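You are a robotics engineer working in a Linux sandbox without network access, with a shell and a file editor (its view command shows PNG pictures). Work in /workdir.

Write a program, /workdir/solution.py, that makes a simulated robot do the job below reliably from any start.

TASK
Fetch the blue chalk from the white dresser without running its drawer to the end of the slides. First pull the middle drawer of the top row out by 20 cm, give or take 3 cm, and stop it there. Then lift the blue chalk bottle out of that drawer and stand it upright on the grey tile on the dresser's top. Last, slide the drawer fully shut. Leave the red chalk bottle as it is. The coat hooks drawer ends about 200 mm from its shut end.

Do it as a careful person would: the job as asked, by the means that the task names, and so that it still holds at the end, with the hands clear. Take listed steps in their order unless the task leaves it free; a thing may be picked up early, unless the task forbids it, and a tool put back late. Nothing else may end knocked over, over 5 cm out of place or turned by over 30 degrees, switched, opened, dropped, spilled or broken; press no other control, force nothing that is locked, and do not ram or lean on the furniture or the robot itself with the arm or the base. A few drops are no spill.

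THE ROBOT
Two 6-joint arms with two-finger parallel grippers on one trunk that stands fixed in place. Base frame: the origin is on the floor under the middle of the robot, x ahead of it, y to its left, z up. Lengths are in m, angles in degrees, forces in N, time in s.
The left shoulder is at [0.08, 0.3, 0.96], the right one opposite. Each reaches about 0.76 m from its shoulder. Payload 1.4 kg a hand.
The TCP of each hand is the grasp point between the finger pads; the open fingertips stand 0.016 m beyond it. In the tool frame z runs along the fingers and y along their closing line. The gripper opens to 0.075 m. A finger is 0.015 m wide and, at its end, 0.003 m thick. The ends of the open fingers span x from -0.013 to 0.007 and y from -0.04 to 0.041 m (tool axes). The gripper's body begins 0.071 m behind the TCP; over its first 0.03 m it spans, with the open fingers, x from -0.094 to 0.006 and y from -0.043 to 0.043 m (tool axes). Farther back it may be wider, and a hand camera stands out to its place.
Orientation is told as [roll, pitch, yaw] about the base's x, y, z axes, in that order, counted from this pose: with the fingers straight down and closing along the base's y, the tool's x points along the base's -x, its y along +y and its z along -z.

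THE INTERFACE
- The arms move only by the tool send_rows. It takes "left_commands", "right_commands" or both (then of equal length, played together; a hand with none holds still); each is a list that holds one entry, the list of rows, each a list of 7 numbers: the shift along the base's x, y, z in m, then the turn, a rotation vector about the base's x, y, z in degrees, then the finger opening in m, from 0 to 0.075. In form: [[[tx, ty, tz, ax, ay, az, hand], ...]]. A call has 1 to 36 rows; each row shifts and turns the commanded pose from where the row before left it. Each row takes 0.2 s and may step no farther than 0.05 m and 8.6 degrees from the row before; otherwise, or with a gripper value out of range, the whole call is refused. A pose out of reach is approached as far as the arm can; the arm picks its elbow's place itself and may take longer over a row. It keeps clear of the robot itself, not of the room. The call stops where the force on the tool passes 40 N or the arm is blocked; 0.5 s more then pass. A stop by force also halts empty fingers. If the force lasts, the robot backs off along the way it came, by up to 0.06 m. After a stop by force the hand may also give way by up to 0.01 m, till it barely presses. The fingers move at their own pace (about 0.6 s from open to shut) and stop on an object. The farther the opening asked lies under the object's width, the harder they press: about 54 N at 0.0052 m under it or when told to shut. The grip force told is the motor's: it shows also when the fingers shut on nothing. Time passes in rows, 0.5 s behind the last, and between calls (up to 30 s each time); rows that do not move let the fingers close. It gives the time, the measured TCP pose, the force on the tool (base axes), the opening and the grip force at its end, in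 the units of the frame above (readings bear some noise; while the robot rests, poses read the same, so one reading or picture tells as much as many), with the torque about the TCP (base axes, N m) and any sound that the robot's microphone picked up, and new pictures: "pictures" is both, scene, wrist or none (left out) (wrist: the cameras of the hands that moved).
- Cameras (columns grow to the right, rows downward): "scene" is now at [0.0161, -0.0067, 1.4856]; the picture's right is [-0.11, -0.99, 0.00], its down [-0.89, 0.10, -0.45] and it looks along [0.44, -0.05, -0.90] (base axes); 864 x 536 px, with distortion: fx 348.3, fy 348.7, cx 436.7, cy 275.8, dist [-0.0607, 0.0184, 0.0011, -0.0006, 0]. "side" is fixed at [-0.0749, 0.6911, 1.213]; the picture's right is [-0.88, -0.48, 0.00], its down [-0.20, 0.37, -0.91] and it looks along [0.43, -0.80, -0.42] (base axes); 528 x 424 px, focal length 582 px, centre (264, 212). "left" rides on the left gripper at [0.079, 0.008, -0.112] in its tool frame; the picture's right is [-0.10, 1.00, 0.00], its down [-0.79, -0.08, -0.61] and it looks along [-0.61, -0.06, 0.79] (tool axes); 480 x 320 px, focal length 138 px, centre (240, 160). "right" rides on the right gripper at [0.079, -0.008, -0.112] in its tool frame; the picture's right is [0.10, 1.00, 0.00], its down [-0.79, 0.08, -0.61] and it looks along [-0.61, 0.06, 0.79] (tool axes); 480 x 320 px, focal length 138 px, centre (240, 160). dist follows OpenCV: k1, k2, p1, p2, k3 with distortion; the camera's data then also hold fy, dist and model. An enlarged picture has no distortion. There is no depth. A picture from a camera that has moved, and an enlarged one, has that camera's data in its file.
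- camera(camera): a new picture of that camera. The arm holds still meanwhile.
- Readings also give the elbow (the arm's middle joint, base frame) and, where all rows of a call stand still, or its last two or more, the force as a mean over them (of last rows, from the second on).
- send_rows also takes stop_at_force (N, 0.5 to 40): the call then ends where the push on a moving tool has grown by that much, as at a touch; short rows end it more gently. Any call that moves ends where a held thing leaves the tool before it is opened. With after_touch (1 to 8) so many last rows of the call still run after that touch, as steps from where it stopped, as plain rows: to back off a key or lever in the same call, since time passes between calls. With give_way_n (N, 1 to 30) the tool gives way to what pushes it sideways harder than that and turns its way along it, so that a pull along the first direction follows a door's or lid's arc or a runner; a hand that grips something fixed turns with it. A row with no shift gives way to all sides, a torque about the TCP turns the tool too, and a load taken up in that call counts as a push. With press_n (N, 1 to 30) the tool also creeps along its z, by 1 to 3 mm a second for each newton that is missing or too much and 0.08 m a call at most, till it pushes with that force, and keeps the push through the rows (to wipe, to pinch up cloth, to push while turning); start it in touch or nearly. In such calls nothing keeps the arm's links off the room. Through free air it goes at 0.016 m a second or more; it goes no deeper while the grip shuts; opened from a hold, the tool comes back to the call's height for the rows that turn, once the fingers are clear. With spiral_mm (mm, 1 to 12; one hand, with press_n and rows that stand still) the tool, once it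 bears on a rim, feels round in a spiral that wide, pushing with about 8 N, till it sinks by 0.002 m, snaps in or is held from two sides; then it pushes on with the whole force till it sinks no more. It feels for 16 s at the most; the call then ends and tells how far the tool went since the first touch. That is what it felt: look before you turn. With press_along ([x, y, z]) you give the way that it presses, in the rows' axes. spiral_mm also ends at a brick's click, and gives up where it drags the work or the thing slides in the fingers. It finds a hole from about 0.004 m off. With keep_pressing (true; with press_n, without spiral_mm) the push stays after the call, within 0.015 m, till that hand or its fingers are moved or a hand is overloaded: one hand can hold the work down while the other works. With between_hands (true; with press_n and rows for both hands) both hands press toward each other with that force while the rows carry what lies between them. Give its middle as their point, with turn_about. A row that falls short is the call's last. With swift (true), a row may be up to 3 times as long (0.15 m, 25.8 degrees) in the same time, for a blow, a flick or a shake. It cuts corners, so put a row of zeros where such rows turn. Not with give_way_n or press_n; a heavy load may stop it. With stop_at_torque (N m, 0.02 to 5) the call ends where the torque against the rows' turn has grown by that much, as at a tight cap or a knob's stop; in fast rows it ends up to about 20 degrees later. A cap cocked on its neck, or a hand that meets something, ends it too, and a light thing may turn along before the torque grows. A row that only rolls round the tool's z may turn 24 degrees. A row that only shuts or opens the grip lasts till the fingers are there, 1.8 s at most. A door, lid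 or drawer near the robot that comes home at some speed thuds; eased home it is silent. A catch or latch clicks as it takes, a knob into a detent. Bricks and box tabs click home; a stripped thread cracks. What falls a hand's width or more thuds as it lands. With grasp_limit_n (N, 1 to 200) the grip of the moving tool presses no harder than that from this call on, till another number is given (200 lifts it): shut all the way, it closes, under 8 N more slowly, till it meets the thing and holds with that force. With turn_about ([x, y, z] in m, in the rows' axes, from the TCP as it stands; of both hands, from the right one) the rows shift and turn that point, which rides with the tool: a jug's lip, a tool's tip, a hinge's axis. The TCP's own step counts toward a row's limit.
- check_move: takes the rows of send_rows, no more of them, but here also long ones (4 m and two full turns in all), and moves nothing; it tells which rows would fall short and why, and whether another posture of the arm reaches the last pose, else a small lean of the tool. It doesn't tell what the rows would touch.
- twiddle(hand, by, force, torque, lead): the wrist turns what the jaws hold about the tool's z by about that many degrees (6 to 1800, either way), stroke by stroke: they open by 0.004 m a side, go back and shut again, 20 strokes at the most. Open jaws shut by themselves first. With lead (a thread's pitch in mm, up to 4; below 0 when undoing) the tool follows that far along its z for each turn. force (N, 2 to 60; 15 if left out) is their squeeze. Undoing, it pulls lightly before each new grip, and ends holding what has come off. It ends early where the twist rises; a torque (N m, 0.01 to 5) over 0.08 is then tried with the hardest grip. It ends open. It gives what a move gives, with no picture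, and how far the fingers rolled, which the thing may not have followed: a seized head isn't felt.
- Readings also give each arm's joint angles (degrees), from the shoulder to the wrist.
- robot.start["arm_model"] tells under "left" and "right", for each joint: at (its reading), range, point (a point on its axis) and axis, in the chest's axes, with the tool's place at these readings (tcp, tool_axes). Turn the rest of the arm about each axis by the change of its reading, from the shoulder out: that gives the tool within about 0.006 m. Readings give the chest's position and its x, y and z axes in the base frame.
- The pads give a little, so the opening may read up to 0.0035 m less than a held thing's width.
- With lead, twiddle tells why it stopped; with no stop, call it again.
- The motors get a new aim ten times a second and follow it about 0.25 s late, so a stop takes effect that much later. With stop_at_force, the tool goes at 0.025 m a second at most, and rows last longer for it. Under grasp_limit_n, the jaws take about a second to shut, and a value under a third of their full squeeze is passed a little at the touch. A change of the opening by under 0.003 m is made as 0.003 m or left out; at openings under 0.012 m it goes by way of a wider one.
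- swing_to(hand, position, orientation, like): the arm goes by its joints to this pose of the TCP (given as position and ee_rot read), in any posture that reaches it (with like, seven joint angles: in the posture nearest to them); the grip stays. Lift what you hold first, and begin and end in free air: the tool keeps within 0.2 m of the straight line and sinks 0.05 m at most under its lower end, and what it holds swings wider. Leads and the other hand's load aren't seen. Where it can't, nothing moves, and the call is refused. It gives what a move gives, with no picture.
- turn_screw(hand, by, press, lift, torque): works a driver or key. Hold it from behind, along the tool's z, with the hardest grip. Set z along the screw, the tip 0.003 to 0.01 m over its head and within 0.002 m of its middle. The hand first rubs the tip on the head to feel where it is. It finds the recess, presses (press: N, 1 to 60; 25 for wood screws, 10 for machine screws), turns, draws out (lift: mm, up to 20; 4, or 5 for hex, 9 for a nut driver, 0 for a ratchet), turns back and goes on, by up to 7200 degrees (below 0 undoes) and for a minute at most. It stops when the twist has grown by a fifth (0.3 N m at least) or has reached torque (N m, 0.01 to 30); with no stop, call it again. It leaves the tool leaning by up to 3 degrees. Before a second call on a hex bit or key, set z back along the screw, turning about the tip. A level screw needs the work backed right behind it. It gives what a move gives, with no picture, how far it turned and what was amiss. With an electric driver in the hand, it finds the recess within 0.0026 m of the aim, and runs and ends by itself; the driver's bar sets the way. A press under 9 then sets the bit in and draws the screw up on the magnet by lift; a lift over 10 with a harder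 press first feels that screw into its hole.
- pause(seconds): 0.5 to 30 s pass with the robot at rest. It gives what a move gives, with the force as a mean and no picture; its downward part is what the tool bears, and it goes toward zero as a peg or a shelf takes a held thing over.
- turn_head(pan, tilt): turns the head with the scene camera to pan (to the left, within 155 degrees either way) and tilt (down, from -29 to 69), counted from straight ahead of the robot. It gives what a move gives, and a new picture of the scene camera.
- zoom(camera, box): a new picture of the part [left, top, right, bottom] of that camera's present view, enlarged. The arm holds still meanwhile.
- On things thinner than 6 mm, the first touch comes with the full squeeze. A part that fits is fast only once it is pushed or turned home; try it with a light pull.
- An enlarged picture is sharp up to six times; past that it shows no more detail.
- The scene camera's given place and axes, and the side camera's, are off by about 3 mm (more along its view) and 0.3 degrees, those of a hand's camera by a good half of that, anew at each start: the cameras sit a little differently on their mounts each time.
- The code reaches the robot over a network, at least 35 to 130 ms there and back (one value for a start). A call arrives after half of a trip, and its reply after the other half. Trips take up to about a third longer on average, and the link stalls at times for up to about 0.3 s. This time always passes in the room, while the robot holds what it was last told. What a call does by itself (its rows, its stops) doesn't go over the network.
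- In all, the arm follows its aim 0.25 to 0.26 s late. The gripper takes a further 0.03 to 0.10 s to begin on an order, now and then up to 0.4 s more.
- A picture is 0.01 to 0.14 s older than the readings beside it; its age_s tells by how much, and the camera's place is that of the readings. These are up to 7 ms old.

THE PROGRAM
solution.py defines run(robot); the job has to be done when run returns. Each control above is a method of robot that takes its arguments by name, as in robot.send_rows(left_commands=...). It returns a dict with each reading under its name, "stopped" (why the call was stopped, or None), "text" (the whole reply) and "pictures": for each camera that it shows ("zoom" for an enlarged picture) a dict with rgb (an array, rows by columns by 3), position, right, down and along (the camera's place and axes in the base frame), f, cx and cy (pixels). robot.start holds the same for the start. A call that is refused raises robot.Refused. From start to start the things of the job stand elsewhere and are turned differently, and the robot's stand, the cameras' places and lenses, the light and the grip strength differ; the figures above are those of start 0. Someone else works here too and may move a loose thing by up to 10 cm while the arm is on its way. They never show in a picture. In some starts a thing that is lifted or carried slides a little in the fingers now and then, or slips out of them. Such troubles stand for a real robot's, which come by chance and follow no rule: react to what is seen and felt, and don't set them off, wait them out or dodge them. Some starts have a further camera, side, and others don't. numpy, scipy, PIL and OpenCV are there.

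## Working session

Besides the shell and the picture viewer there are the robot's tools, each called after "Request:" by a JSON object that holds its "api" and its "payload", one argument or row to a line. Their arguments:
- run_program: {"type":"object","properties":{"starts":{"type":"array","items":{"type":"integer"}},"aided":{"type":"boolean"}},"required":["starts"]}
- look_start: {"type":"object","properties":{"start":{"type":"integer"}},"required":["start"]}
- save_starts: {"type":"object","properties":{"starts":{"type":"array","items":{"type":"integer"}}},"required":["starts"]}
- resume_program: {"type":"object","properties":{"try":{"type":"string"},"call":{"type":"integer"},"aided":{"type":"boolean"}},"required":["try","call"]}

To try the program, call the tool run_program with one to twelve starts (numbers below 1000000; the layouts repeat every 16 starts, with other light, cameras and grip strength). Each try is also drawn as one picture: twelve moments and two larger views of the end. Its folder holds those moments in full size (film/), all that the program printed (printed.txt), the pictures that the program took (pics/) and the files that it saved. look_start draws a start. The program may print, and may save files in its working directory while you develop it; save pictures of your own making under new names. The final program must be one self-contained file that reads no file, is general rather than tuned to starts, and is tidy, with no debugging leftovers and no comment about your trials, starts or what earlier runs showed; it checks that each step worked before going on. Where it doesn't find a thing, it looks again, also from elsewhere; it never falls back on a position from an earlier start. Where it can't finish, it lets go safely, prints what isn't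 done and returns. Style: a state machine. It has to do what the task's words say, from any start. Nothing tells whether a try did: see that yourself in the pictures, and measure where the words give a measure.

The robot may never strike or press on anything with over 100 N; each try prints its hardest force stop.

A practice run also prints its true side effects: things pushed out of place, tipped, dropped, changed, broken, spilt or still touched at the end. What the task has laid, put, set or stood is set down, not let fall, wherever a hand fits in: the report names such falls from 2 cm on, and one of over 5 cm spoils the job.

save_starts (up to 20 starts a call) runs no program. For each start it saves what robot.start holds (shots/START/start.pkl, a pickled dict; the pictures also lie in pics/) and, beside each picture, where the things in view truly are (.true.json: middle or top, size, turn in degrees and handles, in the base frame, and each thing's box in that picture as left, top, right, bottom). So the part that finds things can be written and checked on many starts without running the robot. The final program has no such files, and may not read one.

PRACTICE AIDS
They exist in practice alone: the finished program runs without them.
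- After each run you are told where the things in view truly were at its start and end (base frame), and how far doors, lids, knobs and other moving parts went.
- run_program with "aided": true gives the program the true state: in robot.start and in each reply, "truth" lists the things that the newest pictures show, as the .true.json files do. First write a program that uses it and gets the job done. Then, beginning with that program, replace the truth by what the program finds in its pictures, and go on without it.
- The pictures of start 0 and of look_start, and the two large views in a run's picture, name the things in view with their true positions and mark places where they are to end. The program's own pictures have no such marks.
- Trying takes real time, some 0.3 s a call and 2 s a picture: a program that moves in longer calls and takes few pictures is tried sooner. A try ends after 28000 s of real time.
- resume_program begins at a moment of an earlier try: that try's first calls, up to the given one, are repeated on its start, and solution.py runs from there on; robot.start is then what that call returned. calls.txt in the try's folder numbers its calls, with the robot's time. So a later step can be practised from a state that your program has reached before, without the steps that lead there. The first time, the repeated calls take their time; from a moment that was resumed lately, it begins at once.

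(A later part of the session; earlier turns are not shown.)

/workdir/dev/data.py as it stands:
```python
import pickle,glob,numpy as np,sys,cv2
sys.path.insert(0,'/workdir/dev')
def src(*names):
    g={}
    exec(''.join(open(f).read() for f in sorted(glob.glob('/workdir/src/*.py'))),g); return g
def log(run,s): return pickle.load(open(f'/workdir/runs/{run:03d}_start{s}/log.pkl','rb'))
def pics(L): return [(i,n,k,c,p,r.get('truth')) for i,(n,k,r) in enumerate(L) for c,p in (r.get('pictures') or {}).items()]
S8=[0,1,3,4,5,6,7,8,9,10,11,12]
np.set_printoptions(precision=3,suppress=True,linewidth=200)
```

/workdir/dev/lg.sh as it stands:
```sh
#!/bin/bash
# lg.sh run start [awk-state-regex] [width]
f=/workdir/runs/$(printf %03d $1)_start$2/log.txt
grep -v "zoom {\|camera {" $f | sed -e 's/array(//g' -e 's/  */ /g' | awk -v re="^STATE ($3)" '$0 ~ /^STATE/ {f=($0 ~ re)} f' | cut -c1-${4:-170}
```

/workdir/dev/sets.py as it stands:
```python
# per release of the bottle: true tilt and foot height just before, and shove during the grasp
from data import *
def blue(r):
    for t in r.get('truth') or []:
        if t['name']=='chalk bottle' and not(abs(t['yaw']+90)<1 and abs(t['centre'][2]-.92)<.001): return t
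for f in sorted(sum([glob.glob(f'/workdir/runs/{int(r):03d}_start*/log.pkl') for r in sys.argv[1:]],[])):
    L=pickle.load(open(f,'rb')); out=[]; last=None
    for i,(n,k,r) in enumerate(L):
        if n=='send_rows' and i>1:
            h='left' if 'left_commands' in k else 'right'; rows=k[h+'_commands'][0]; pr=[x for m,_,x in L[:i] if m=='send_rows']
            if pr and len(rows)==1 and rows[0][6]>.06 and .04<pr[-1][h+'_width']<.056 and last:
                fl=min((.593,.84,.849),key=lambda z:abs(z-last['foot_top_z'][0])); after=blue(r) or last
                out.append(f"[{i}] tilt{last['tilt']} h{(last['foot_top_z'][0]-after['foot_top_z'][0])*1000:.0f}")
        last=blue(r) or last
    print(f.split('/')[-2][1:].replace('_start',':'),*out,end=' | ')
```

Request:
{"api": "run_program", "payload": {
  "starts": [48,33,42,54,61,41],
  "aided": true
}}

```text
start 48: the program ran to its end; ended at 248 s after 183 calls; force stops 0; side effects: none; picture: runs/020_start48/film.png
truly, at the start (base frame, m): coat hooks drawer middle [0.647, 0.05, 0.645], slid to 0.0 (shut 0.0, open 0.32); floor tile middle [0.595, -0.063, 0.844], turned -4.0 degrees; wall tile middle [0.596, -0.43, 0.864], turned -91.0 degrees; wall tile middle [0.596, -0.428, 0.85], turned -89.0 degrees; wall tile middle [0.596, -0.431, 0.857], turned -91.0 degrees; wall tile middle [0.596, -0.429, 0.843], turned -90.0 degrees; chalk bottle middle [0.67, -0.303, 0.92], turned -90.0 degrees; paint tin middle [0.611, 0.471, 0.901], turned -92.0 degrees; wall tile middle [0.685, -0.431, 0.864], turned -89.0 degrees; wall tile middle [0.686, -0.429, 0.857], turned -94.0 degrees; wall tile middle [0.686, -0.428, 0.85], turned -87.0 degrees; wall tile middle [0.686, -0.432, 0.843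], turned -94.0 degrees; bulbs drawer middle [0.647, -0.386, 0.645], slid to 0.0 (shut 0.0, open 0.32); paint tin middle [0.734, 0.47, 0.901], turned -86.0 degrees; wood filler tub middle [0.61, 0.612, 0.882], turned -88.0 degrees; rosettes drawer middle [0.647, 0.486, 0.645], slid to 0.0 (shut 0.0, open 0.32)
truly, at the end (base frame, m): coat hooks drawer middle [0.647, 0.05, 0.645], slid to -0.0 (shut 0.0, open 0.32); chalk bottle middle [0.604, -0.061, 0.929], turned 17.0 degrees; floor tile middle [0.595, -0.063, 0.844], turned -4.0 degrees; wall tile middle [0.596, -0.43, 0.864], turned -91.0 degrees; wall tile middle [0.596, -0.431, 0.857], turned -91.0 degrees; wall tile middle [0.596, -0.428, 0.85], turned -89.0 degrees; wall tile middle [0.596, -0.429, 0.843], turned -90.0 degrees; paint tin middle [0.611, 0.471, 0.901], turned -92.0 degrees; wood filler tub middle [0.61, 0.612, 0.882], turned -88.0 degrees
truly, parts that move: coat hooks drawer slides from 0 (shut) to 320 (open) mm: 0 at the start, 0 to 217.7 on the way, -0 at the end; bulbs drawer slides from 0 (shut) to 320 (open) mm: 0 at the start, 0 to 0 on the way, 0 at the end; rosettes drawer slides from 0 (shut) to 320 (open) mm: 0 at the start, 0 to 0 on the way, 0 at the end; spare drawer slides from 0 (shut) to 320 (open) mm: 0 at the start, 0 to 0 on the way, 0 at the end
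Done: the blue chalk stands on the tile and the drawer is shut.

start 33: the program ran to its end; ended at 257 s after 176 calls; force stops 0; side effects: none; picture: runs/020_start33/film.png
truly, at the start (base frame, m): coat hooks drawer middle [0.747, 0.05, 0.645], slid to 0.0 (shut 0.0, open 0.32); floor tile middle [0.733, -0.029, 0.844], turned -45.0 degrees; wall tile middle [0.696, -0.43, 0.864], turned -91.0 degrees; wall tile middle [0.696, -0.428, 0.85], turned -89.0 degrees; wall tile middle [0.696, -0.431, 0.857], turned -91.0 degrees; wall tile middle [0.696, -0.429, 0.843], turned -90.0 degrees; paint tin middle [0.711, 0.471, 0.901], turned -92.0 degrees; chalk bottle middle [0.77, -0.283, 0.92], turned -90.0 degrees; wall tile middle [0.785, -0.431, 0.864], turned -89.0 degrees; wall tile middle [0.786, -0.429, 0.857], turned -94.0 degrees; wall tile middle [0.786, -0.428, 0.85], turned -87.0 degrees; wall tile middle [0.786, -0.432, 0.843], turned -94.0 degrees; bulbs drawer middle [0.747, -0.386, 0.645], slid to 0.0 (shut 0.0, open 0.32); wood filler tub middle [0.71, 0.612, 0.882], turned -88.0 degrees
truly, at the end (base frame, m): coat hooks drawer middle [0.747, 0.05, 0.645], slid to -0.0 (shut 0.0, open 0.32); chalk bottle middle [0.729, -0.026, 0.929], turned 80.0 degrees; floor tile middle [0.733, -0.029, 0.844], turned -45.0 degrees
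truly, parts that move: coat hooks drawer slides from 0 (shut) to 320 (open) mm: 0 at the start, 0 to 210.7 on the way, -0 at the end; bulbs drawer slides from 0 (shut) to 320 (open) mm: 0 at the start, 0 to 0 on the way, 0 at the end; spare drawer slides from 0 (shut) to 320 (open) mm: 0 at the start, 0 to 0 on the way, 0 at the end
Done: the blue chalk stands on the tile and the drawer is shut.

start 42: the program ran to its end; ended at 238 s after 165 calls; force stops 0; side effects: built in d2 is still touched; chalk was dragged, not carried; picture: runs/020_start42/film.png
truly, at the start (base frame, m): coat hooks drawer middle [0.563, 0.493, 0.645], slid to 0.0 (shut 0.0, open 0.32); floor tile middle [0.654, 0.531, 0.844], turned 146.0 degrees; paint tin middle [0.241, 0.765, 0.901], turned -47.0 degrees; wood filler tub middle [0.14, 0.864, 0.882], turned -43.0 degrees; paint tin middle [0.328, 0.851, 0.901], turned -41.0 degrees; rosettes drawer middle [0.255, 0.801, 0.645], slid to 0.0 (shut 0.0, open 0.32); wood filler tub middle [0.225, 0.948, 0.882], turned -41.0 degrees
truly, at the end (base frame, m): coat hooks drawer middle [0.419, 0.348, 0.645], slid to 0.2042 (shut 0.0, open 0.32); chalk bottle middle [0.507, 0.34, 0.673], turned -164.0 degrees; floor tile middle [0.654, 0.531, 0.844], turned 146.0 degrees; coat hook middle [0.491, 0.491, 0.613], turned -135.0 degrees; coat hook middle [0.604, 0.463, 0.613], turned -135.0 degrees; coat hook middle [0.534, 0.534, 0.613], turned -135.0 degrees; chalk bottle middle [0.803, 0.421, 0.92], turned -45.0 degrees
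truly, parts that move: coat hooks drawer slides from 0 (shut) to 320 (open) mm: 0 at the start, 0 to 204.2 on the way, 204.2 at the end; rosettes drawer slides from 0 (shut) to 320 (open) mm: 0 at the start, 0 to 0 on the way, 0 at the end; spare drawer slides from 0 (shut) to 320 (open) mm: 0 at the start, 0 to 0 on the way, 0 at the end; bulbs drawer slides from 0 (shut) to 320 (open) mm: 0 at the start, 0 to 0 on the way, 0 at the end
grasp: the left arm was stopped: it can go no farther
grasp: the left hand is held back
recover: the left hand is held back
recover: the left hand is held back
recover: the left hand is held back
recover: the left hand is held back
recover: the left hand is held back
recover: the left hand is held back
recover: the left hand is held back
recover: the left hand is held back
recover: the left hand is held back
recover: the left hand is held back
recover: the left hand is held back
Too many attempts at: recover.
Not done: stand the blue chalk on the tile; shut the drawer; check the result.

start 54: the program ran to its end; ended at 264 s after 192 calls; force stops 0; side effects: none; picture: runs/020_start54/film.png
truly, at the start (base frame, m): coat hooks drawer middle [0.647, -0.05, 0.645], slid to 0.0 (shut 0.0, open 0.32); floor tile middle [0.74, 0.024, 0.844], turned -155.0 degrees; paint tin middle [0.611, 0.371, 0.901], turned -92.0 degrees; wood filler tub middle [0.61, 0.512, 0.882], turned -88.0 degrees; wall tile middle [0.596, -0.528, 0.85], turned -89.0 degrees; wall tile middle [0.596, -0.53, 0.864], turned -91.0 degrees; wall tile middle [0.596, -0.529, 0.843], turned -90.0 degrees; wall tile middle [0.596, -0.531, 0.857], turned -91.0 degrees; paint tin middle [0.734, 0.37, 0.901], turned -86.0 degrees;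 rosettes drawer middle [0.647, 0.386, 0.645], slid to 0.0 (shut 0.0, open 0.32); wall tile middle [0.685, -0.531, 0.864], turned -89.0 degrees; bulbs drawer middle [0.647, -0.486, 0.645], slid to 0.0 (shut 0.0, open 0.32); wood filler tub middle [0.729, 0.512, 0.882], turned -86.0 degrees
truly, at the end (base frame, m): coat hooks drawer middle [0.647, -0.05, 0.645], slid to -0.0 (shut 0.0, open 0.32); chalk bottle middle [0.743, 0.024, 0.929], turned -26.0 degrees; floor tile middle [0.74, 0.024, 0.844], turned -155.0 degrees; wall tile middle [0.596, -0.53, 0.864], turned -91.0 degrees; wood filler tub middle [0.61, 0.512, 0.882], turned -88.0 degrees; wall tile middle [0.596, -0.531, 0.857], turned -91.0 degrees; wall tile middle [0.596, -0.528, 0.85], turned -89.0 degrees; paint tin middle [0.611, 0.371, 0.901], turned -92.0 degrees; wall tile middle [0.596, -0.529, 0.843], turned -90.0 degrees
truly, parts that move: coat hooks drawer slides from 0 (shut) to 320 (open) mm: 0 at the start, 0 to 215.8 on the way, -0 at the end; rosettes drawer slides from 0 (shut) to 320 (open) mm: 0 at the start, 0 to 0 on the way, 0 at the end; bulbs drawer slides from 0 (shut) to 320 (open) mm: 0 at the start, 0 to 0 on the way, 0 at the end; spare drawer slides from 0 (shut) to 320 (open) mm: 0 at the start, 0 to 0 on the way, 0 at the end
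Done: the blue chalk stands on the tile and the drawer is shut.

start 61: the program ran to its end; ended at 320 s after 228 calls; force stops 0; side effects: none; picture: runs/020_start61/film.png
truly, at the start (base frame, m): coat hooks drawer middle [0.647, -0.05, 0.645], slid to 0.0 (shut 0.0, open 0.32); floor tile middle [0.62, -0.051, 0.844], turned 53.0 degrees; paint tin middle [0.611, 0.371, 0.901], turned -92.0 degrees; chalk bottle middle [0.67, -0.23, 0.92], turned -90.0 degrees; wood filler tub middle [0.61, 0.512, 0.882], turned -88.0 degrees; wall tile middle [0.596, -0.528, 0.85], turned -89.0 degrees; wall tile middle [0.596, -0.53, 0.864], turned -91.0 degrees; wall tile middle [0.596, -0.529, 0.843], turned -90.0 degrees; wall tile middle [0.596, -0.531, 0.857], turned -91.0 degrees; paint tin middle [0.734, 0.37, 0.901], turned -86.0 degrees; rosettes drawer middle [0.647, 0.386, 0.645], slid to 0.0 (shut 0.0, open 0.32); wall tile middle [0.685, -0.531, 0.864], turned -89.0 degrees; wood filler tub middle [0.729, 0.512, 0.882], turned -86.0 degrees; bulbs drawer middle [0.647, -0.486, 0.645], slid to 0.0 (shut 0.0, open 0.32)
truly, at the end (base frame, m): coat hooks drawer middle [0.647, -0.05, 0.645], slid to -0.0 (shut 0.0, open 0.32); chalk bottle middle [0.636, -0.048, 0.929], turned -46.0 degrees; floor tile middle [0.62, -0.051, 0.844], turned 53.0 degrees; paint tin middle [0.611, 0.371, 0.901], turned -92.0 degrees; wood filler tub middle [0.61, 0.512, 0.882], turned -88.0 degrees; wall tile middle [0.596, -0.53, 0.864], turned -91.0 degrees; wall tile middle [0.596, -0.531, 0.857], turned -91.0 degrees; wall tile middle [0.596, -0.528, 0.85], turned -89.0 degrees; wall tile middle [0.596, -0.529, 0.843], turned -90.0 degrees
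truly, parts that move: coat hooks drawer slides from 0 (shut) to 320 (open) mm: 0 at the start, 0 to 211.7 on the way, -0 at the end; rosettes drawer slides from 0 (shut) to 320 (open) mm: 0 at the start, 0 to 0 on the way, 0 at the end; bulbs drawer slides from 0 (shut) to 320 (open) mm: 0 at the start, 0 to 0 on the way, 0 at the end; spare drawer slides from 0 (shut) to 320 (open) mm: 0 at the start, 0 to 0 on the way, 0 at the end
Done: the blue chalk stands on the tile and the drawer is shut.

start 41: the program ran to its end; ended at 276 s after 191 calls; force stops 0; side effects: none; picture: runs/020_start41/film.png
truly, at the start (base frame, m): coat hooks drawer middle [0.697, 0.0, 0.645], slid to 0.0 (shut 0.0, open 0.32); floor tile middle [0.766, 0.02, 0.844], turned 176.0 degrees; paint tin middle [0.661, 0.421, 0.901], turned -92.0 degrees; wall tile middle [0.646, -0.478, 0.85], turned -89.0 degrees; wall tile middle [0.646, -0.48, 0.864], turned -91.0 degrees; wall tile middle [0.646, -0.481, 0.857], turned -91.0 degrees; wall tile middle [0.646, -0.479, 0.843], turned -90.0 degrees; chalk bottle middle [0.72, -0.173, 0.92], turned -90.0 degrees; wood filler tub middle [0.66, 0.562, 0.882], turned -88.0 degrees; wall tile middle [0.736, -0.479, 0.857], turned -94.0 degrees; wall tile middle [0.735, -0.481, 0.864], turned -89.0 degrees; wall tile middle [0.736, -0.478, 0.85], turned -87.0 degrees; wall tile middle [0.736, -0.482, 0.843], turned -94.0 degrees; bulbs drawer middle [0.697, -0.436, 0.645], slid to 0.0 (shut 0.0, open 0.32); paint tin middle [0.784, 0.42, 0.901], turned -86.0 degrees; rosettes drawer middle [0.697, 0.436, 0.645], slid to 0.0 (shut 0.0, open 0.32)
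truly, at the end (base frame, m): coat hooks drawer middle [0.697, 0.0, 0.645], slid to -0.0 (shut 0.0, open 0.32); chalk bottle middle [0.756, 0.029, 0.929], turned 121.0 degrees; floor tile middle [0.766, 0.02, 0.844], turned 176.0 degrees; wall tile middle [0.646, -0.48, 0.864], turned -91.0 degrees; wall tile middle [0.646, -0.481, 0.857], turned -91.0 degrees; wall tile middle [0.646, -0.478, 0.85], turned -89.0 degrees; wall tile middle [0.646, -0.479, 0.843], turned -90.0 degrees; paint tin middle [0.661, 0.421, 0.901], turned -92.0 degrees; wood filler tub middle [0.66, 0.562, 0.882], turned -88.0 degrees
truly, parts that move: coat hooks drawer slides from 0 (shut) to 320 (open) mm: 0 at the start, 0 to 208.3 on the way, -0 at the end; bulbs drawer slides from 0 (shut) to 320 (open) mm: 0 at the start, 0 to 0 on the way, 0 at the end; rosettes drawer slides from 0 (shut) to 320 (open) mm: 0 at the start, 0 to 0 on the way, 0 at the end; spare drawer slides from 0 (shut) to 320 (open) mm: 0 at the start, 0 to 0 on the way, 0 at the end
Done: the blue chalk stands on the tile and the drawer is shut.
```

```bash
cd /workdir && (cd dev && python3 sets.py 20); echo; dev/lg.sh 20 42 'survey|grasp' | cut -c1-330; grep -n "STATE recover" runs/020_start42/log.txt | head -3
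```

```text
20:33 [81] tilt4 h0 [126] tilt1 h0 | 20:41 [96] tilt3 h0 [142] tilt2 h0 | 20:42 | 20:48 [108] tilt3 h0 | 20:54 [116] tilt5 h0 | 20:61 [109] tilt3 h0 [153] tilt0 h0 | 
STATE survey cpu2
 SEE find_bottle (None, B[0.515 0.3609 0.593 ][-0. 0. 1.])
 SEE survey_top T[0.6439 0.5331 0.849 ]
 END survey opening 0.1821 bottle B[0.515 0.3609 0.593 ][-0. 0. 1.] held None hold None T[0.6439 0.5331 0.849 ] err []
STATE grasp cpu2
 END grasp opening 0.1821 bottle B[0.515 0.3609 0.593 ][-0. 0. 1.] held None hold None T[0.6439 0.5331 0.849 ] err []
STATE survey cpu5
 SEE find_bottle (None, B[0.5065 0.352 0.593 ][-0. 0. 1.])
 SEE survey_top T[0.6439 0.5331 0.849 ]
 END survey opening 0.1944 bottle B[0.5065 0.352 0.593 ][-0. 0. 1.] held None hold None T[0.6439 0.5331 0.849 ] err []
STATE grasp cpu5
 [86] t113.4 l n8 d[150. -74. -16.] a[ 10. -12. -31.] g0.069 -> [0.2326, 0.4726, 0.9481] [-8.9, -23.7, 57.9] lag [ 1. -4. -3.] F [-0.5, 2.0, -0.9] w 0.0689 0.1 
 [87] t115.6 l n8 d[ 88. -81. -50.] a[ 7. -12. -35.] g0.069 -> [0.3191, 0.391, 0.8994] [-12.8, -37.2, 25.7] lag [ 3. -3. -4.] F [0.3, -0.9, 2.5] w 0.0689 0.1 
 [88] t117.6 l n7 d[ 54. -47. -63.] a[ 3. -12. -35.] g0.069 -> [0.3749, 0.3445, 0.8361] [-11.1, -48.7, -10.9] lag [ 1. -3. -3.] F [-1.5, -0.1, 1.4] w 0.0689 0.1 
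 [89] t119.6 l n7 d[ 11. -17. -66.] a[ 0. -5. -8.] g0.069 -> [0.3866, 0.3282, 0.7693] [-7.2, -54.1, -22.3] lag [ 0. -4. -3.] F [0.7, 0.5, 4.2] w 0.0689 0.0 
 [90] t121.4 l n6 d[ 5. -1. -27.] a[-0. -0. 1.] g0.069 -> [0.3888, 0.3264, 0.7418] [-8.3, -54.2, -21.3] lag [ 3. -4. -2.] F [-1.4, 0.2, 3.3] w 0.0689 0.0 
 [91] t123.0 l n5 d[ 6. 1. -20.] a[ 1. -1. 1.] g0.069 -> [0.3958, 0.3262, 0.722] [-6.8, -55.0, -22.1] lag [ 2. -3. -2.] F [-1.5, 0.0, 2.7] w 0.0689 0.1 
 [92] t124.2 l n3 d[ 1. 1. -8.] a[ 0. -0. 0.] g0.069 -> [0.3967, 0.3271, 0.7161] [-6.2, -55.2, -22.1] lag [ 2. -3. -4.] F [-0.9, 0.4, 3.8] w 0.0689 0.1 
 SEE match_bottle (B[0.5065 0.352 0.593 ][-0. 0. 1.], B[0.5104 0.3447 0.5949][-0.007 0.02 1. ])
 ERR [([ 3.6, 2.3, -2.9]), [-0.9, 0.9, 0.4]))]
 [94] t125.9 l n5 d[ 11. -1. -13.] a[-1. -1. 1.] g0.069 -> [0.4089, 0.3254, 0.7021] [-7.0, -57.2, -20.2] lag [ 0. -3. -3.] F [-0.2, 1.1, 2.6] w 0.0689 0.0 
 [95] t127.9 l n7 d[19. 11. -8.] a[ 1. -2. 8.] g0.069 -> [0.4275, 0.3377, 0.6959] [-4.5, -59.3, -14.2] lag [ 0. -4. -5.] F [-0.8, 0.6, 1.8] w 0.0689 0.0 
 [96] t129.5 l n5 d[10. 4. -1.] a[ 0. -0. 5.] g0.069 -> [0.437, 0.3393, 0.6936] [-3.9, -59.1, -9.6] lag [ 1. -2. -4.] F [-0.7, 1.5, 2.6] w 0.0689 0.1 
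 SEE match_bottle (B[0.5065 0.352 0.593 ][-0. 0. 1.], B[0.5071 0.3497 0.5927][-0.004 0.009 1. ])
 ERR [([ 3.4, 3.5, -3.6]), [-1.2, 1.2, 0.7]))]
 [98] t131.3 l n5 d[8. 3. 1.] a[-0. -1. 4.] g0.069 -> [0.4441, 0.3448, 0.6947] [-3.4, -60.4, -6.2] lag [ 2. -4. -3.] F [-0.4, 0.5, 1.7] w 0.0689 0.1 
 [99] t132.9 l n5 d[8. 1. 1.] a[ 0. -0. 4.] g0.069 -> [0.4522, 0.3449, 0.6955] [-3.8, -60.8, -1.7] lag [ 2. -3. -3.] F [-0.6, 0.6, 2.0] w 0.0689 0.1 
 [100] t134.5 l n5 d[7. 4. 1.] a[ 1. -0. 4.] g0.069 -> [0.4594, 0.3479, 0.6969] [-1.9, -61.2, 1.0] lag [ 1. -3. -4.] F [-0.6, 0.5, 2.1] w 0.0689 0.0 
 SEE match_bottle (B[0.5065 0.352 0.593 ][-0. 0. 1.], B[0.5063 0.3498 0.5927][0.002 0.001 1. ])
 ERR [([ 3.2, 5.3, -3.7]), [-1.5, 1.1, 0.7]))]
 [102] t136.2 l n5 d[15. -1. -9.] a[-0. 0. -0.] g0.069 -> [0.4635, 0.3476, 0.6929] [-3.2, -60.6, 2.2] lag [12. -4. -9.] F [-11.2, -0.3, 15.4] w 0.0689 0.0 ['the left fore
TROUBLE grasp the left arm was stopped: it can go no farther
STATE survey cpu9
 SEE find_bottle (None, B[0.5056 0.3511 0.593 ][0. 0. 1.])
 SEE survey_top T[0.6439 0.5331 0.849 ]
 END survey opening 0.1955 bottle B[0.5056 0.3511 0.593 ][0. 0. 1.] held None hold None T[0.6439 0.5331 0.849 ] err []
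STATE grasp cpu10
 [120] t165.1 l n9 d[150. -80. -63.] a[36. 2. 19.] g0.069 -> [0.2358, 0.4647, 0.897] [-3.6, -46.5, 106.6] lag [ 0. -1. -2.] F [-0.4, 1.2, 1.9] w 0.0689 0.1 
 [121] t167.1 l n7 d[ 30. 6. -67.] a[13. 5. 4.] g0.069 -> [0.2619, 0.4698, 0.8276] [-1.5, -59.9, 109.2] lag [ 5. 1. -0.] F [-2.8, 0.4, 1.3] w 0.0689 0.1 
 [122] t169.1 l n7 d[ 32. -14. -27.] a[ 4. 1. -7.] g0.069 -> [0.2971, 0.457, 0.7995] [-3.2, -64.0, 104.1] lag [2. 0. 1.] F [-3.3, 2.5, 1.7] w 0.0689 0.0 
 [123] t170.9 l n6 d[ 20. -15. -8.] a[ 2. 1. -4.] g0.069 -> [0.3171, 0.4427, 0.7938] [-3.7, -65.8, 100.4] lag [ 1. -0. -2.] F [-1.2, 1.2, 1.1] w 0.0689 0.0 
 [124] t172.7 l n6 d[ 19. -13. -7.] a[ 1. 1. -4.] g0.069 -> [0.3357, 0.43, 0.7859] [-0.9, -67.2, 94.2] lag [ 2. -1. -1.] F [-3.1, 1.1, 2.2] w 0.0689 0.0 
 [125] t174.3 l n5 d[14. -9. -1.] a[ 1. -0. -2.] g0.069 -> [0.3516, 0.4205, 0.7837] [-2.5, -68.0, 93.4] lag [ 0. -0. -0.] F [-0.3, 0.4, 1.1] w 0.0689 0.0 
 [126] t175.7 l n4 d[11. -9. -1.] a[ 1. 0. -2.] g0.069 -> [0.3603, 0.4131, 0.7831] [-1.2, -68.9, 90.3] lag [ 3. -2. -0.] F [-2.3, 0.3, 1.9] w 0.0689 0.0 
 [127] t177.3 l n5 d[ 16. -11. 0.] a[ 1. -0. -2.] g0.069 -> [0.3776, 0.4011, 0.7834] [-2.0, -69.1, 89.0] lag [ 1. -1. -1.] F [-1.4, 3.1, 0.8] w 0.0689 0.0 
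 [128] t178.7 l n4 d[11. -9. 0.] a[ 1. 0. -2.] g0.069 -> [0.3891, 0.3932, 0.7839] [-0.9, -70.1, 85.9] lag [ 1. -2. -1.] F [-1.4, 0.6, 0.8] w 0.0689 0.1 
 [129] t180.2 l n5 d[ 13. -10. 0.] a[ 1. -0. -2.] g0.069 -> [0.4024, 0.383, 0.7839] [-1.0, -71.0, 84.8] lag [ 0. -2. -1.] F [-1.4, 2.0, 1.2] w 0.0689 0.0 
 [130] t181.6 l n4 d[ 12. -11. 1.] a[ 0. -0. -2.] g0.069 -> [0.4122, 0.3724, 0.7862] [-1.7, -71.6, 83.4] lag [ 2. -2. -2.] F [-0.8, 0.6, 0.4] w 0.0689 0.2 
 [131] t182.8 l n3 d[ 5. -3. -1.] a[-0. 0. -0.] g0.069 -> [0.4176, 0.3686, 0.7842] [-1.3, -71.6, 82.9] lag [ 2. -1. -2.] F [-1.5, 2.8, 1.6] w 0.0689 0.0 
 SEE match_bottle (B[0.5056 0.3511 0.593 ][0. 0. 1.], None)
 [133] t184.4 l n4 d[12. -9. 1.] a[ 1. 0. -1.] g0.069 -> [0.4292, 0.3602, 0.7852] [-1.2, -72.0, 81.3] lag [ 2. -1. -2.] F [-2.9, 2.8, 2.0] w 0.0689 0.1 
 [134] t186.0 l n5 d[ 13. -11. 0.] a[ 1. -0. -1.] g0.069 -> [0.4414, 0.3487, 0.7847] [-1.4, -72.7, 80.0] lag [ 3. -1. -1.] F [-2.5, 2.7, 1.3] w 0.0689 0.1 
 [135] t187.6 l n5 d[11. -6. -7.] a[ 1. 0. -1.] g0.069 -> [0.4544, 0.3436, 0.7784] [0.1, -73.2, 77.7] lag [ 1. -2. -2.] F [-2.6, 3.3, 1.4] w 0.0689 0.0 
 [136] t189.2 l n5 d[ 9. -6. -12.] a[ 0. -0. -1.] g0.069 -> [0.4611, 0.3394, 0.7725] [3.9, -73.8, 73.6] lag [ 3. -3. -8.] F [-0.6, 0.3, 3.8] w 0.0689 0.1 
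 [137] t190.6 l n4 d[ 5. -3. -9.] a[-0. -1. -0.] g0.069 -> [0.4654, 0.3379, 0.7716] [9.1, -73.7, 67.6] lag [ 4. -5. -16.] F [1.3, -0.7, 9.5] w 0.0689 0.1 
 SEE match_bottle (B[0.5056 0.3511 0.593 ][0. 0. 1.], B[0.5151 0.3421 0.5942][-0.006 0.005 1. ])
 ERR [([0.1, 9.4, 4.2]), [-2.2, -0.1, -0.2]))]
 [139] t192.1 l n4 d[ 8. -7. -6.] a[-1. -3. -2.] g0.069 -> [0.4701, 0.3347, 0.7737] [8.9, -74.8, 65.9] lag [ 7. -9. -25.] F [-0.3, 1.0, 12.6] w 0.0689 0.1 
 [140] t193.5 l n4 d[-4. 4. 9.] a[ 2. 2. -0.] g0.069 -> [0.4697, 0.3342, 0.776] [9.7, -75.5, 65.1] lag [ 4. -4. -18.] F [0.5, -0.6, 7.3] w 0.0689 0.1 
TROUBLE grasp the left hand is held back
144:STATE recover cpu9
196:STATE recover cpu12
203:STATE recover cpu14
```

View /workdir/runs/020_start42/film.png

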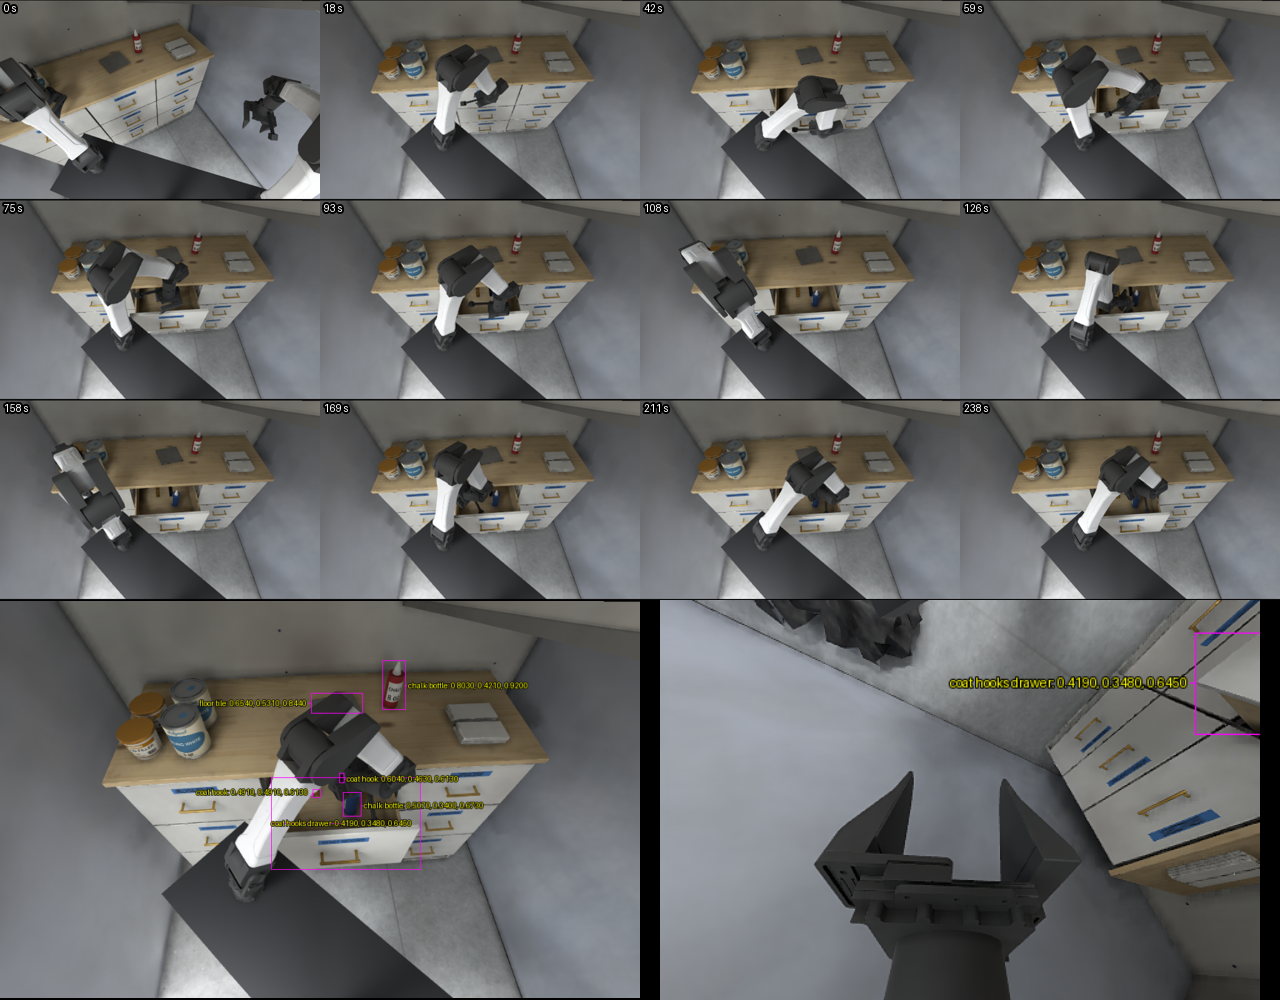

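```bash
cd /workdir && grep -n "STATE\|SEE match_handle\|END slide\|END check\|END find\|leant\|reach" runs/020_start42/log.txt | head -60 | cut -c1-150; grep -o "the left fore.*" runs/020_start42/log.txt | head; sed -n 196,216p runs/020_start42/log.txt | sed 's/  */ /g' | cut -c1-260; cat dev/tr.py dev/gaps.py dev/off.py
```

```text
1:STATE find_dresser cpu0
9:  SEE match_handle (array([0.4242, 0.3653, 0.703 ]), array([ 0., -0.,  0.]))
10:  END find_dresser opening 0.0 bottle None held None hold None None err []
11:STATE grip_drawer cpu1
17:  SEE match_handle (array([0.4323, 0.3589, 0.7008]), array([-1. , -0.8, -0.2]))
22:  SEE match_handle (array([0.4246, 0.3659, 0.7051]), array([ 0.4, -0.1,  0.3]))
28:  SEE match_handle (array([0.4246, 0.3678, 0.7033]), array([0.5, 0.1, 0.6]))
34:STATE slide cpu1
42:  END slide opening 0.1845 bottle None held None hold H left [0.425 0.366 0.701] az-45 t-0 way29 None err [(array([ 7.5, -0.8, -2.1]), array([0.3, 
43:STATE leave_drawer cpu1
55:STATE check_drawer cpu2
58:  SEE match_handle (array([0.2959, 0.2361, 0.703 ]), array([ 0., -0.,  0.]))
59:  END check_drawer opening 0.1821 bottle None held None hold None None err []
60:STATE survey cpu2
66:STATE grasp cpu2
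68:STATE grip_drawer cpu4
74:  SEE match_handle (array([0.3016, 0.2276, 0.7036]), array([-1.1, -0.6,  0.8]))
79:  SEE match_handle (array([0.2973, 0.2377, 0.7045]), array([ 0.3, -0.2,  0.2]))
83:  SEE match_handle (array([0.2957, 0.2366, 0.7034]), array([ 0.1,  0.1, -0. ]))
92:STATE slide cpu4
96:  END slide opening 0.1912 bottle B[0.515  0.3609 0.593 ][-0.  0.  1.] held None hold H left [0.326 0.267 0.787] az-45 t-0 way0 T[0.6439 0.5331 0.8
97:STATE leave_drawer cpu4
108:STATE check_drawer cpu5
111:  SEE match_handle (array([0.2872, 0.2274, 0.703 ]), array([-0., -0.,  0.]))
112:  END check_drawer opening 0.1944 bottle B[0.515  0.3609 0.593 ][-0.  0.  1.] held None hold None T[0.6439 0.5331 0.849 ] err []
113:STATE survey cpu5
119:STATE grasp cpu5
142:  [102] t136.2 l n5 d[15. -1. -9.] a[-0.  0. -0.] g0.069 -> [0.4635, 0.3476, 0.6929] [-3.2, -60.6, 2.2] lag [12. -4. -9.] F [-11.2, -0.3, 15.4] w 
144:STATE recover cpu9
145:  [103] t137.0 l n1 d[0. 0. 0.] a[0. 0. 0.] g0.069 -> [0.4695, 0.3488, 0.6946] [-3.0, -61.4, 2.0] lag [  6.  -5. -11.] F [-6.6, 0.3, 13.1] w 0.068
146:  [104] t138.4 l n4 d[-8.  0.  4.] a[ 0. -0. -0.] g0.069 -> [0.4709, 0.3491, 0.695] [-3.0, -61.5, 2.1] lag [-3. -5. -7.] F [0.4, 1.1, 4.7] w 0.068
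147:  [105] t140.0 l n5 d[-20.  -0.  10.] a[-0.  0. -0.] g0.069 -> [0.4444, 0.3456, 0.6947] [-3.8, -60.0, 2.7] lag [ 4. -2.  4.] F [0.4, -0.5, -2.6] w
159:STATE check_drawer cpu9
162:  SEE match_handle (array([0.2865, 0.2265, 0.703 ]), array([ 0., -0.,  0.]))
163:  END check_drawer opening 0.1955 bottle B[0.5065 0.352  0.593 ][-0.  0.  1.] held None hold None T[0.6439 0.5331 0.849 ] err []
164:STATE survey cpu9
170:STATE grasp cpu10
196:STATE recover cpu12
203:STATE recover cpu14
207:STATE recover cpu15
211:STATE recover cpu16
215:STATE recover cpu17
219:STATE recover cpu18
223:STATE recover cpu19
227:STATE recover cpu20
231:STATE recover cpu20
235:STATE recover cpu20
239:STATE recover cpu21
243:STATE give_up cpu21
the left forearm leant on something, up to 28 N']
the left forearm leant on something, up to 26 N']
the left forearm leant on something, up to 21 N']
the left forearm leant on something, up to 16 N']
STATE recover cpu12
 [141] t196.4 l n5 d[-8. 1. 16.] a[-0. 0. 0.] g0.069 -> [0.4648, 0.3357, 0.7778] [-1.6, -75.7, 76.7] lag [ 1. -4. -4.] F [1.9, -0.3, 1.6] w 0.0689 0.1 
 [142] t198.2 l n6 d[-11. 4. 26.] a[1. 3. 0.] g0.069 -> [0.4555, 0.3369, 0.7977] [2.0, -76.2, 73.3] lag [-1. -1. 3.] F [4.0, -2.3, -3.4] w 0.0689 0.2 
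 [143] t199.8 l n5 d[-5. 2. 22.] a[0. 2. 0.] g0.069 -> [0.4535, 0.3391, 0.8066] [6.1, -75.6, 69.5] lag [-4. -1. 16.] F [5.0, 1.9, -12.1] w 0.0691 1.6 
 [144] t201.5 l n6 d[-6. -0. 29.] a[ 0. 1. -0.] g0.069 -> [0.4466, 0.3385, 0.817] [5.1, -73.4, 71.8] lag [-3. -1. 35.] F [7.6, 0.9, -17.0] w 0.0691 0.4 
 [145] t202.9 l n4 d[ -1. -0. -19.] a[-2. -0. 2.] g0.069 -> [0.4453, 0.3392, 0.8172] [6.0, -72.8, 71.4] lag [-3. -2. 16.] F [5.2, -2.5, -10.1] w 0.0689 0.2 
TROUBLE recover the left hand is held back
STATE recover cpu14
 [146] t205.8 l n5 d[ 2. 2. 16.] a[ 0. -0. 0.] g0.069 -> [0.445, 0.3398, 0.8186] [6.0, -72.1, 71.6] lag [-1. -0. 31.] F [5.7, -1.0, -15.5] w 0.0691 0.3 
 [147] t207.3 l n4 d[ -2. -2. -14.] a[-1. 0. 0.] g0.069 -> [0.4444, 0.3391, 0.8177] [5.8, -71.9, 71.9] lag [-2. -1. 17.] F [1.8, 3.7, -7.3] w 0.0691 0.9 
TROUBLE recover the left hand is held back
STATE recover cpu15
 [148] t209.9 l n4 d[ 1. 4. 15.] a[ 0. -0. 0.] g0.069 -> [0.444, 0.3412, 0.8187] [6.6, -71.2, 71.5] lag [-1. 0. 31.] F [5.0, -1.0, -16.2] w 0.0691 0.3 
 [149] t211.3 l n4 d[ -1. -2. -15.] a[-1. 0. 0.] g0.069 -> [0.444, 0.3399, 0.818] [6.7, -71.1, 71.2] lag [-2. -0. 17.] F [3.2, -0.1, -8.4] w 0.0691 0.4 
TROUBLE recover the left hand is held back
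STATE recover cpu16
 [150] t213.8 l n4 d[-0. 6. 15.] a[-1. 0. 1.] g0.069 -> [0.4428, 0.3428, 0.8194] [6.1, -69.8, 72.5] lag [-1. 3. 31.] F [7.7, -3.2, -15.8] w 0.0691 0.6 
 [151] t215.2 l n4 d[ -1. -3. -14.] a[-1. 0. 0.] g0.069 -> [0.4422, 0.3418, 0.8188] [6.6, -69.1, 72.3] lag [-1. 1. 17.] F [0.1, 3.3, -9.1] w 0.0691 0.9 
TROUBLE recover the left hand is held back
STATE recover cpu17
 [152] t217.6 l n4 d[-1. 5. 15.] a[-1. 0. 0.] g0.069 -> [0.4415, 0.3438, 0.8202] [6.3, -67.6, 73.0] lag [-2. 4. 31.] F [8.3, -5.1, -14.6] w 0.0689 0.1 
# tr.py run start from to : truth of the blue bottle at calls
from data import *
L=log(int(sys.argv[1]),int(sys.argv[2])); last=None
for i in range(int(sys.argv[3]),min(len(L),int(sys.argv[4])+1)):
    for t in L[i][2].get('truth') or []:
        if t['name']=='chalk bottle' and not(abs(t['yaw']+90)<1 and abs(t['centre'][2]-.92)<.001):
            s=f"{t['centre']} tilt{t.get('tilt')} z{t.get('foot_top_z')}"
            if s!=last: print(i,s)
            last=s
from off import *
def true_room(L):
    t=[t for t in L[0][2]['truth'] if t['name']=='coat hooks drawer'][0]; hd=np.array(t['handles'][0]); return Room(hd*[1,1,0],bearing(-np.array(t['axis'])))
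def poses(runs):
  for f in sorted(sum([glob.glob(f'/workdir/runs/{r:03d}_start*/log.pkl') for r in runs],[])):
    L=pickle.load(open(f,'rb')); room=true_room(L); rob=types.SimpleNamespace(start=L[0][2]); H={n:Hand(rob,n) for n in('left','right')}
    for i,(n,k,r) in enumerate(L):
        for t in r.get('truth') or []:
            if t['name']=='coat hooks drawer': room.opening=t['now']
        if n=='send_rows':
            h=H['left' if 'left_commands' in k else 'right']; h.reading=r
            yield f.split('/')[-2],i,room,h,r
if __name__=='__main__':
    out=[]
    for name,i,room,h,r in poses([15,16,18]):
        if h.width()<.025 and r[h.name+'_grip_force']>20: continue
        _,c,_=h.arm.solve(*h.read()); m=unit(c[1]-c[0]); w=c[0]-.035*m
        d=room.distance(w+np.outer([.035,.05,.065,.08,.095],m)); out.append((d[2],name,i,(d*1000).round(0),'leant' in r['text']))
    seen=set()
    for o in sorted(out,key=lambda o:o[0]):
        if (o[1],o[4]) in seen: continue
        seen.add((o[1],o[4])); print(o[1:])
        if len(seen)>7: break
# offline helpers: rebuild the job's knowledge at the first survey of a logged run
from data import *
import re,types
g=src(); globals().update(g)
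def setup(run,s):
    L=log(run,s); txt=open(f'/workdir/runs/{run:03d}_start{s}/log.txt').read()
    rob=types.SimpleNamespace(start=L[0][2],Refused=Exception); job=Job(rob)
    m=re.search(r'\[(\d+)\][^\n]*\n(?:  SEE[^\n]*\n)*  END survey opening (\S+) bottle B\[(.*?)\]',txt); i=int(m.group(1))
    th=[k for k,(n,_,r) in enumerate(L) if n=='turn_head'][0]
    room=find_dresser(View(L[th][2]['pictures']['scene']))
    o=re.search(r'SEE match_handle \(array\(\[(.*?)\]',txt).group(1); room.origin=np.array([float(x) for x in o.split(',')])*[1,1,0]
    room.opening=float(m.group(2)); job.room=room; job.bottle=Bottle(np.array([float(x) for x in m.group(3).split()]),UP)
    last=[r for n,_,r in L[:i] if n=='send_rows'][-1]
    for h in job.hands: h.reading=last; h.aim=h.read()
    job.eyes.scene=View([r['pictures']['scene'] for n,_,r in L[:i+1] if n in('camera','turn_head')][-1])
    room.tile=job.see_tile(job.bottle)
    return job
def hs(o):
    z=o.axes[:,2]; y=o.axes[:,1]
    return f"{o.hand.name[0]} {o.p.round(3)} az{(np.degrees(np.arctan2(y[1],y[0]))+90)%360-180:.0f} t{np.degrees(np.arctan2(-o.axes[2,0],-z[2])):.0f} way{np.degrees(np.arccos(o.way[2])):.0f}"
def chain(job,b,verbose=True):
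    pl=Planner(job.hands,job.room); out=[]
    for k in range(5):
        gs=pl.grasps(b)
        if not gs: out.append('NOGRASP'); break
        h=gs[0]; sl,gap=pl.checkers[h.hand].margins(h.p,h.axes); held=b.in_tool(h.p,h.axes)
        ps=pl.places(h.hand,held)
        if not ps: out.append('NOPLACE'); break
        q=ps[0]; s2,g2=pl.checkers[h.hand].margins(q.p,q.axes); b=Bottle(held.in_base(q.p,q.axes).foot,UP)
        out.append(f"{hs(h)} ({sl:.0f}°,{gap*1000:.0f}mm) -> {b.foot.round(3)} ({s2:.0f}°,{g2*1000:.0f}mm)")
        if job.room.tile.margin(b.foot)>0 and b.foot[2]>.84: out.append(f'off {np.linalg.norm(b.foot-job.room.tile.middle)*1000:.0f}'); break
    return out
RUNS={0:14,1:14,3:15,6:15,13:15,15:15,**{s:16 for s in (2,4,5,7,8,9,10,11,12,14)}}
```

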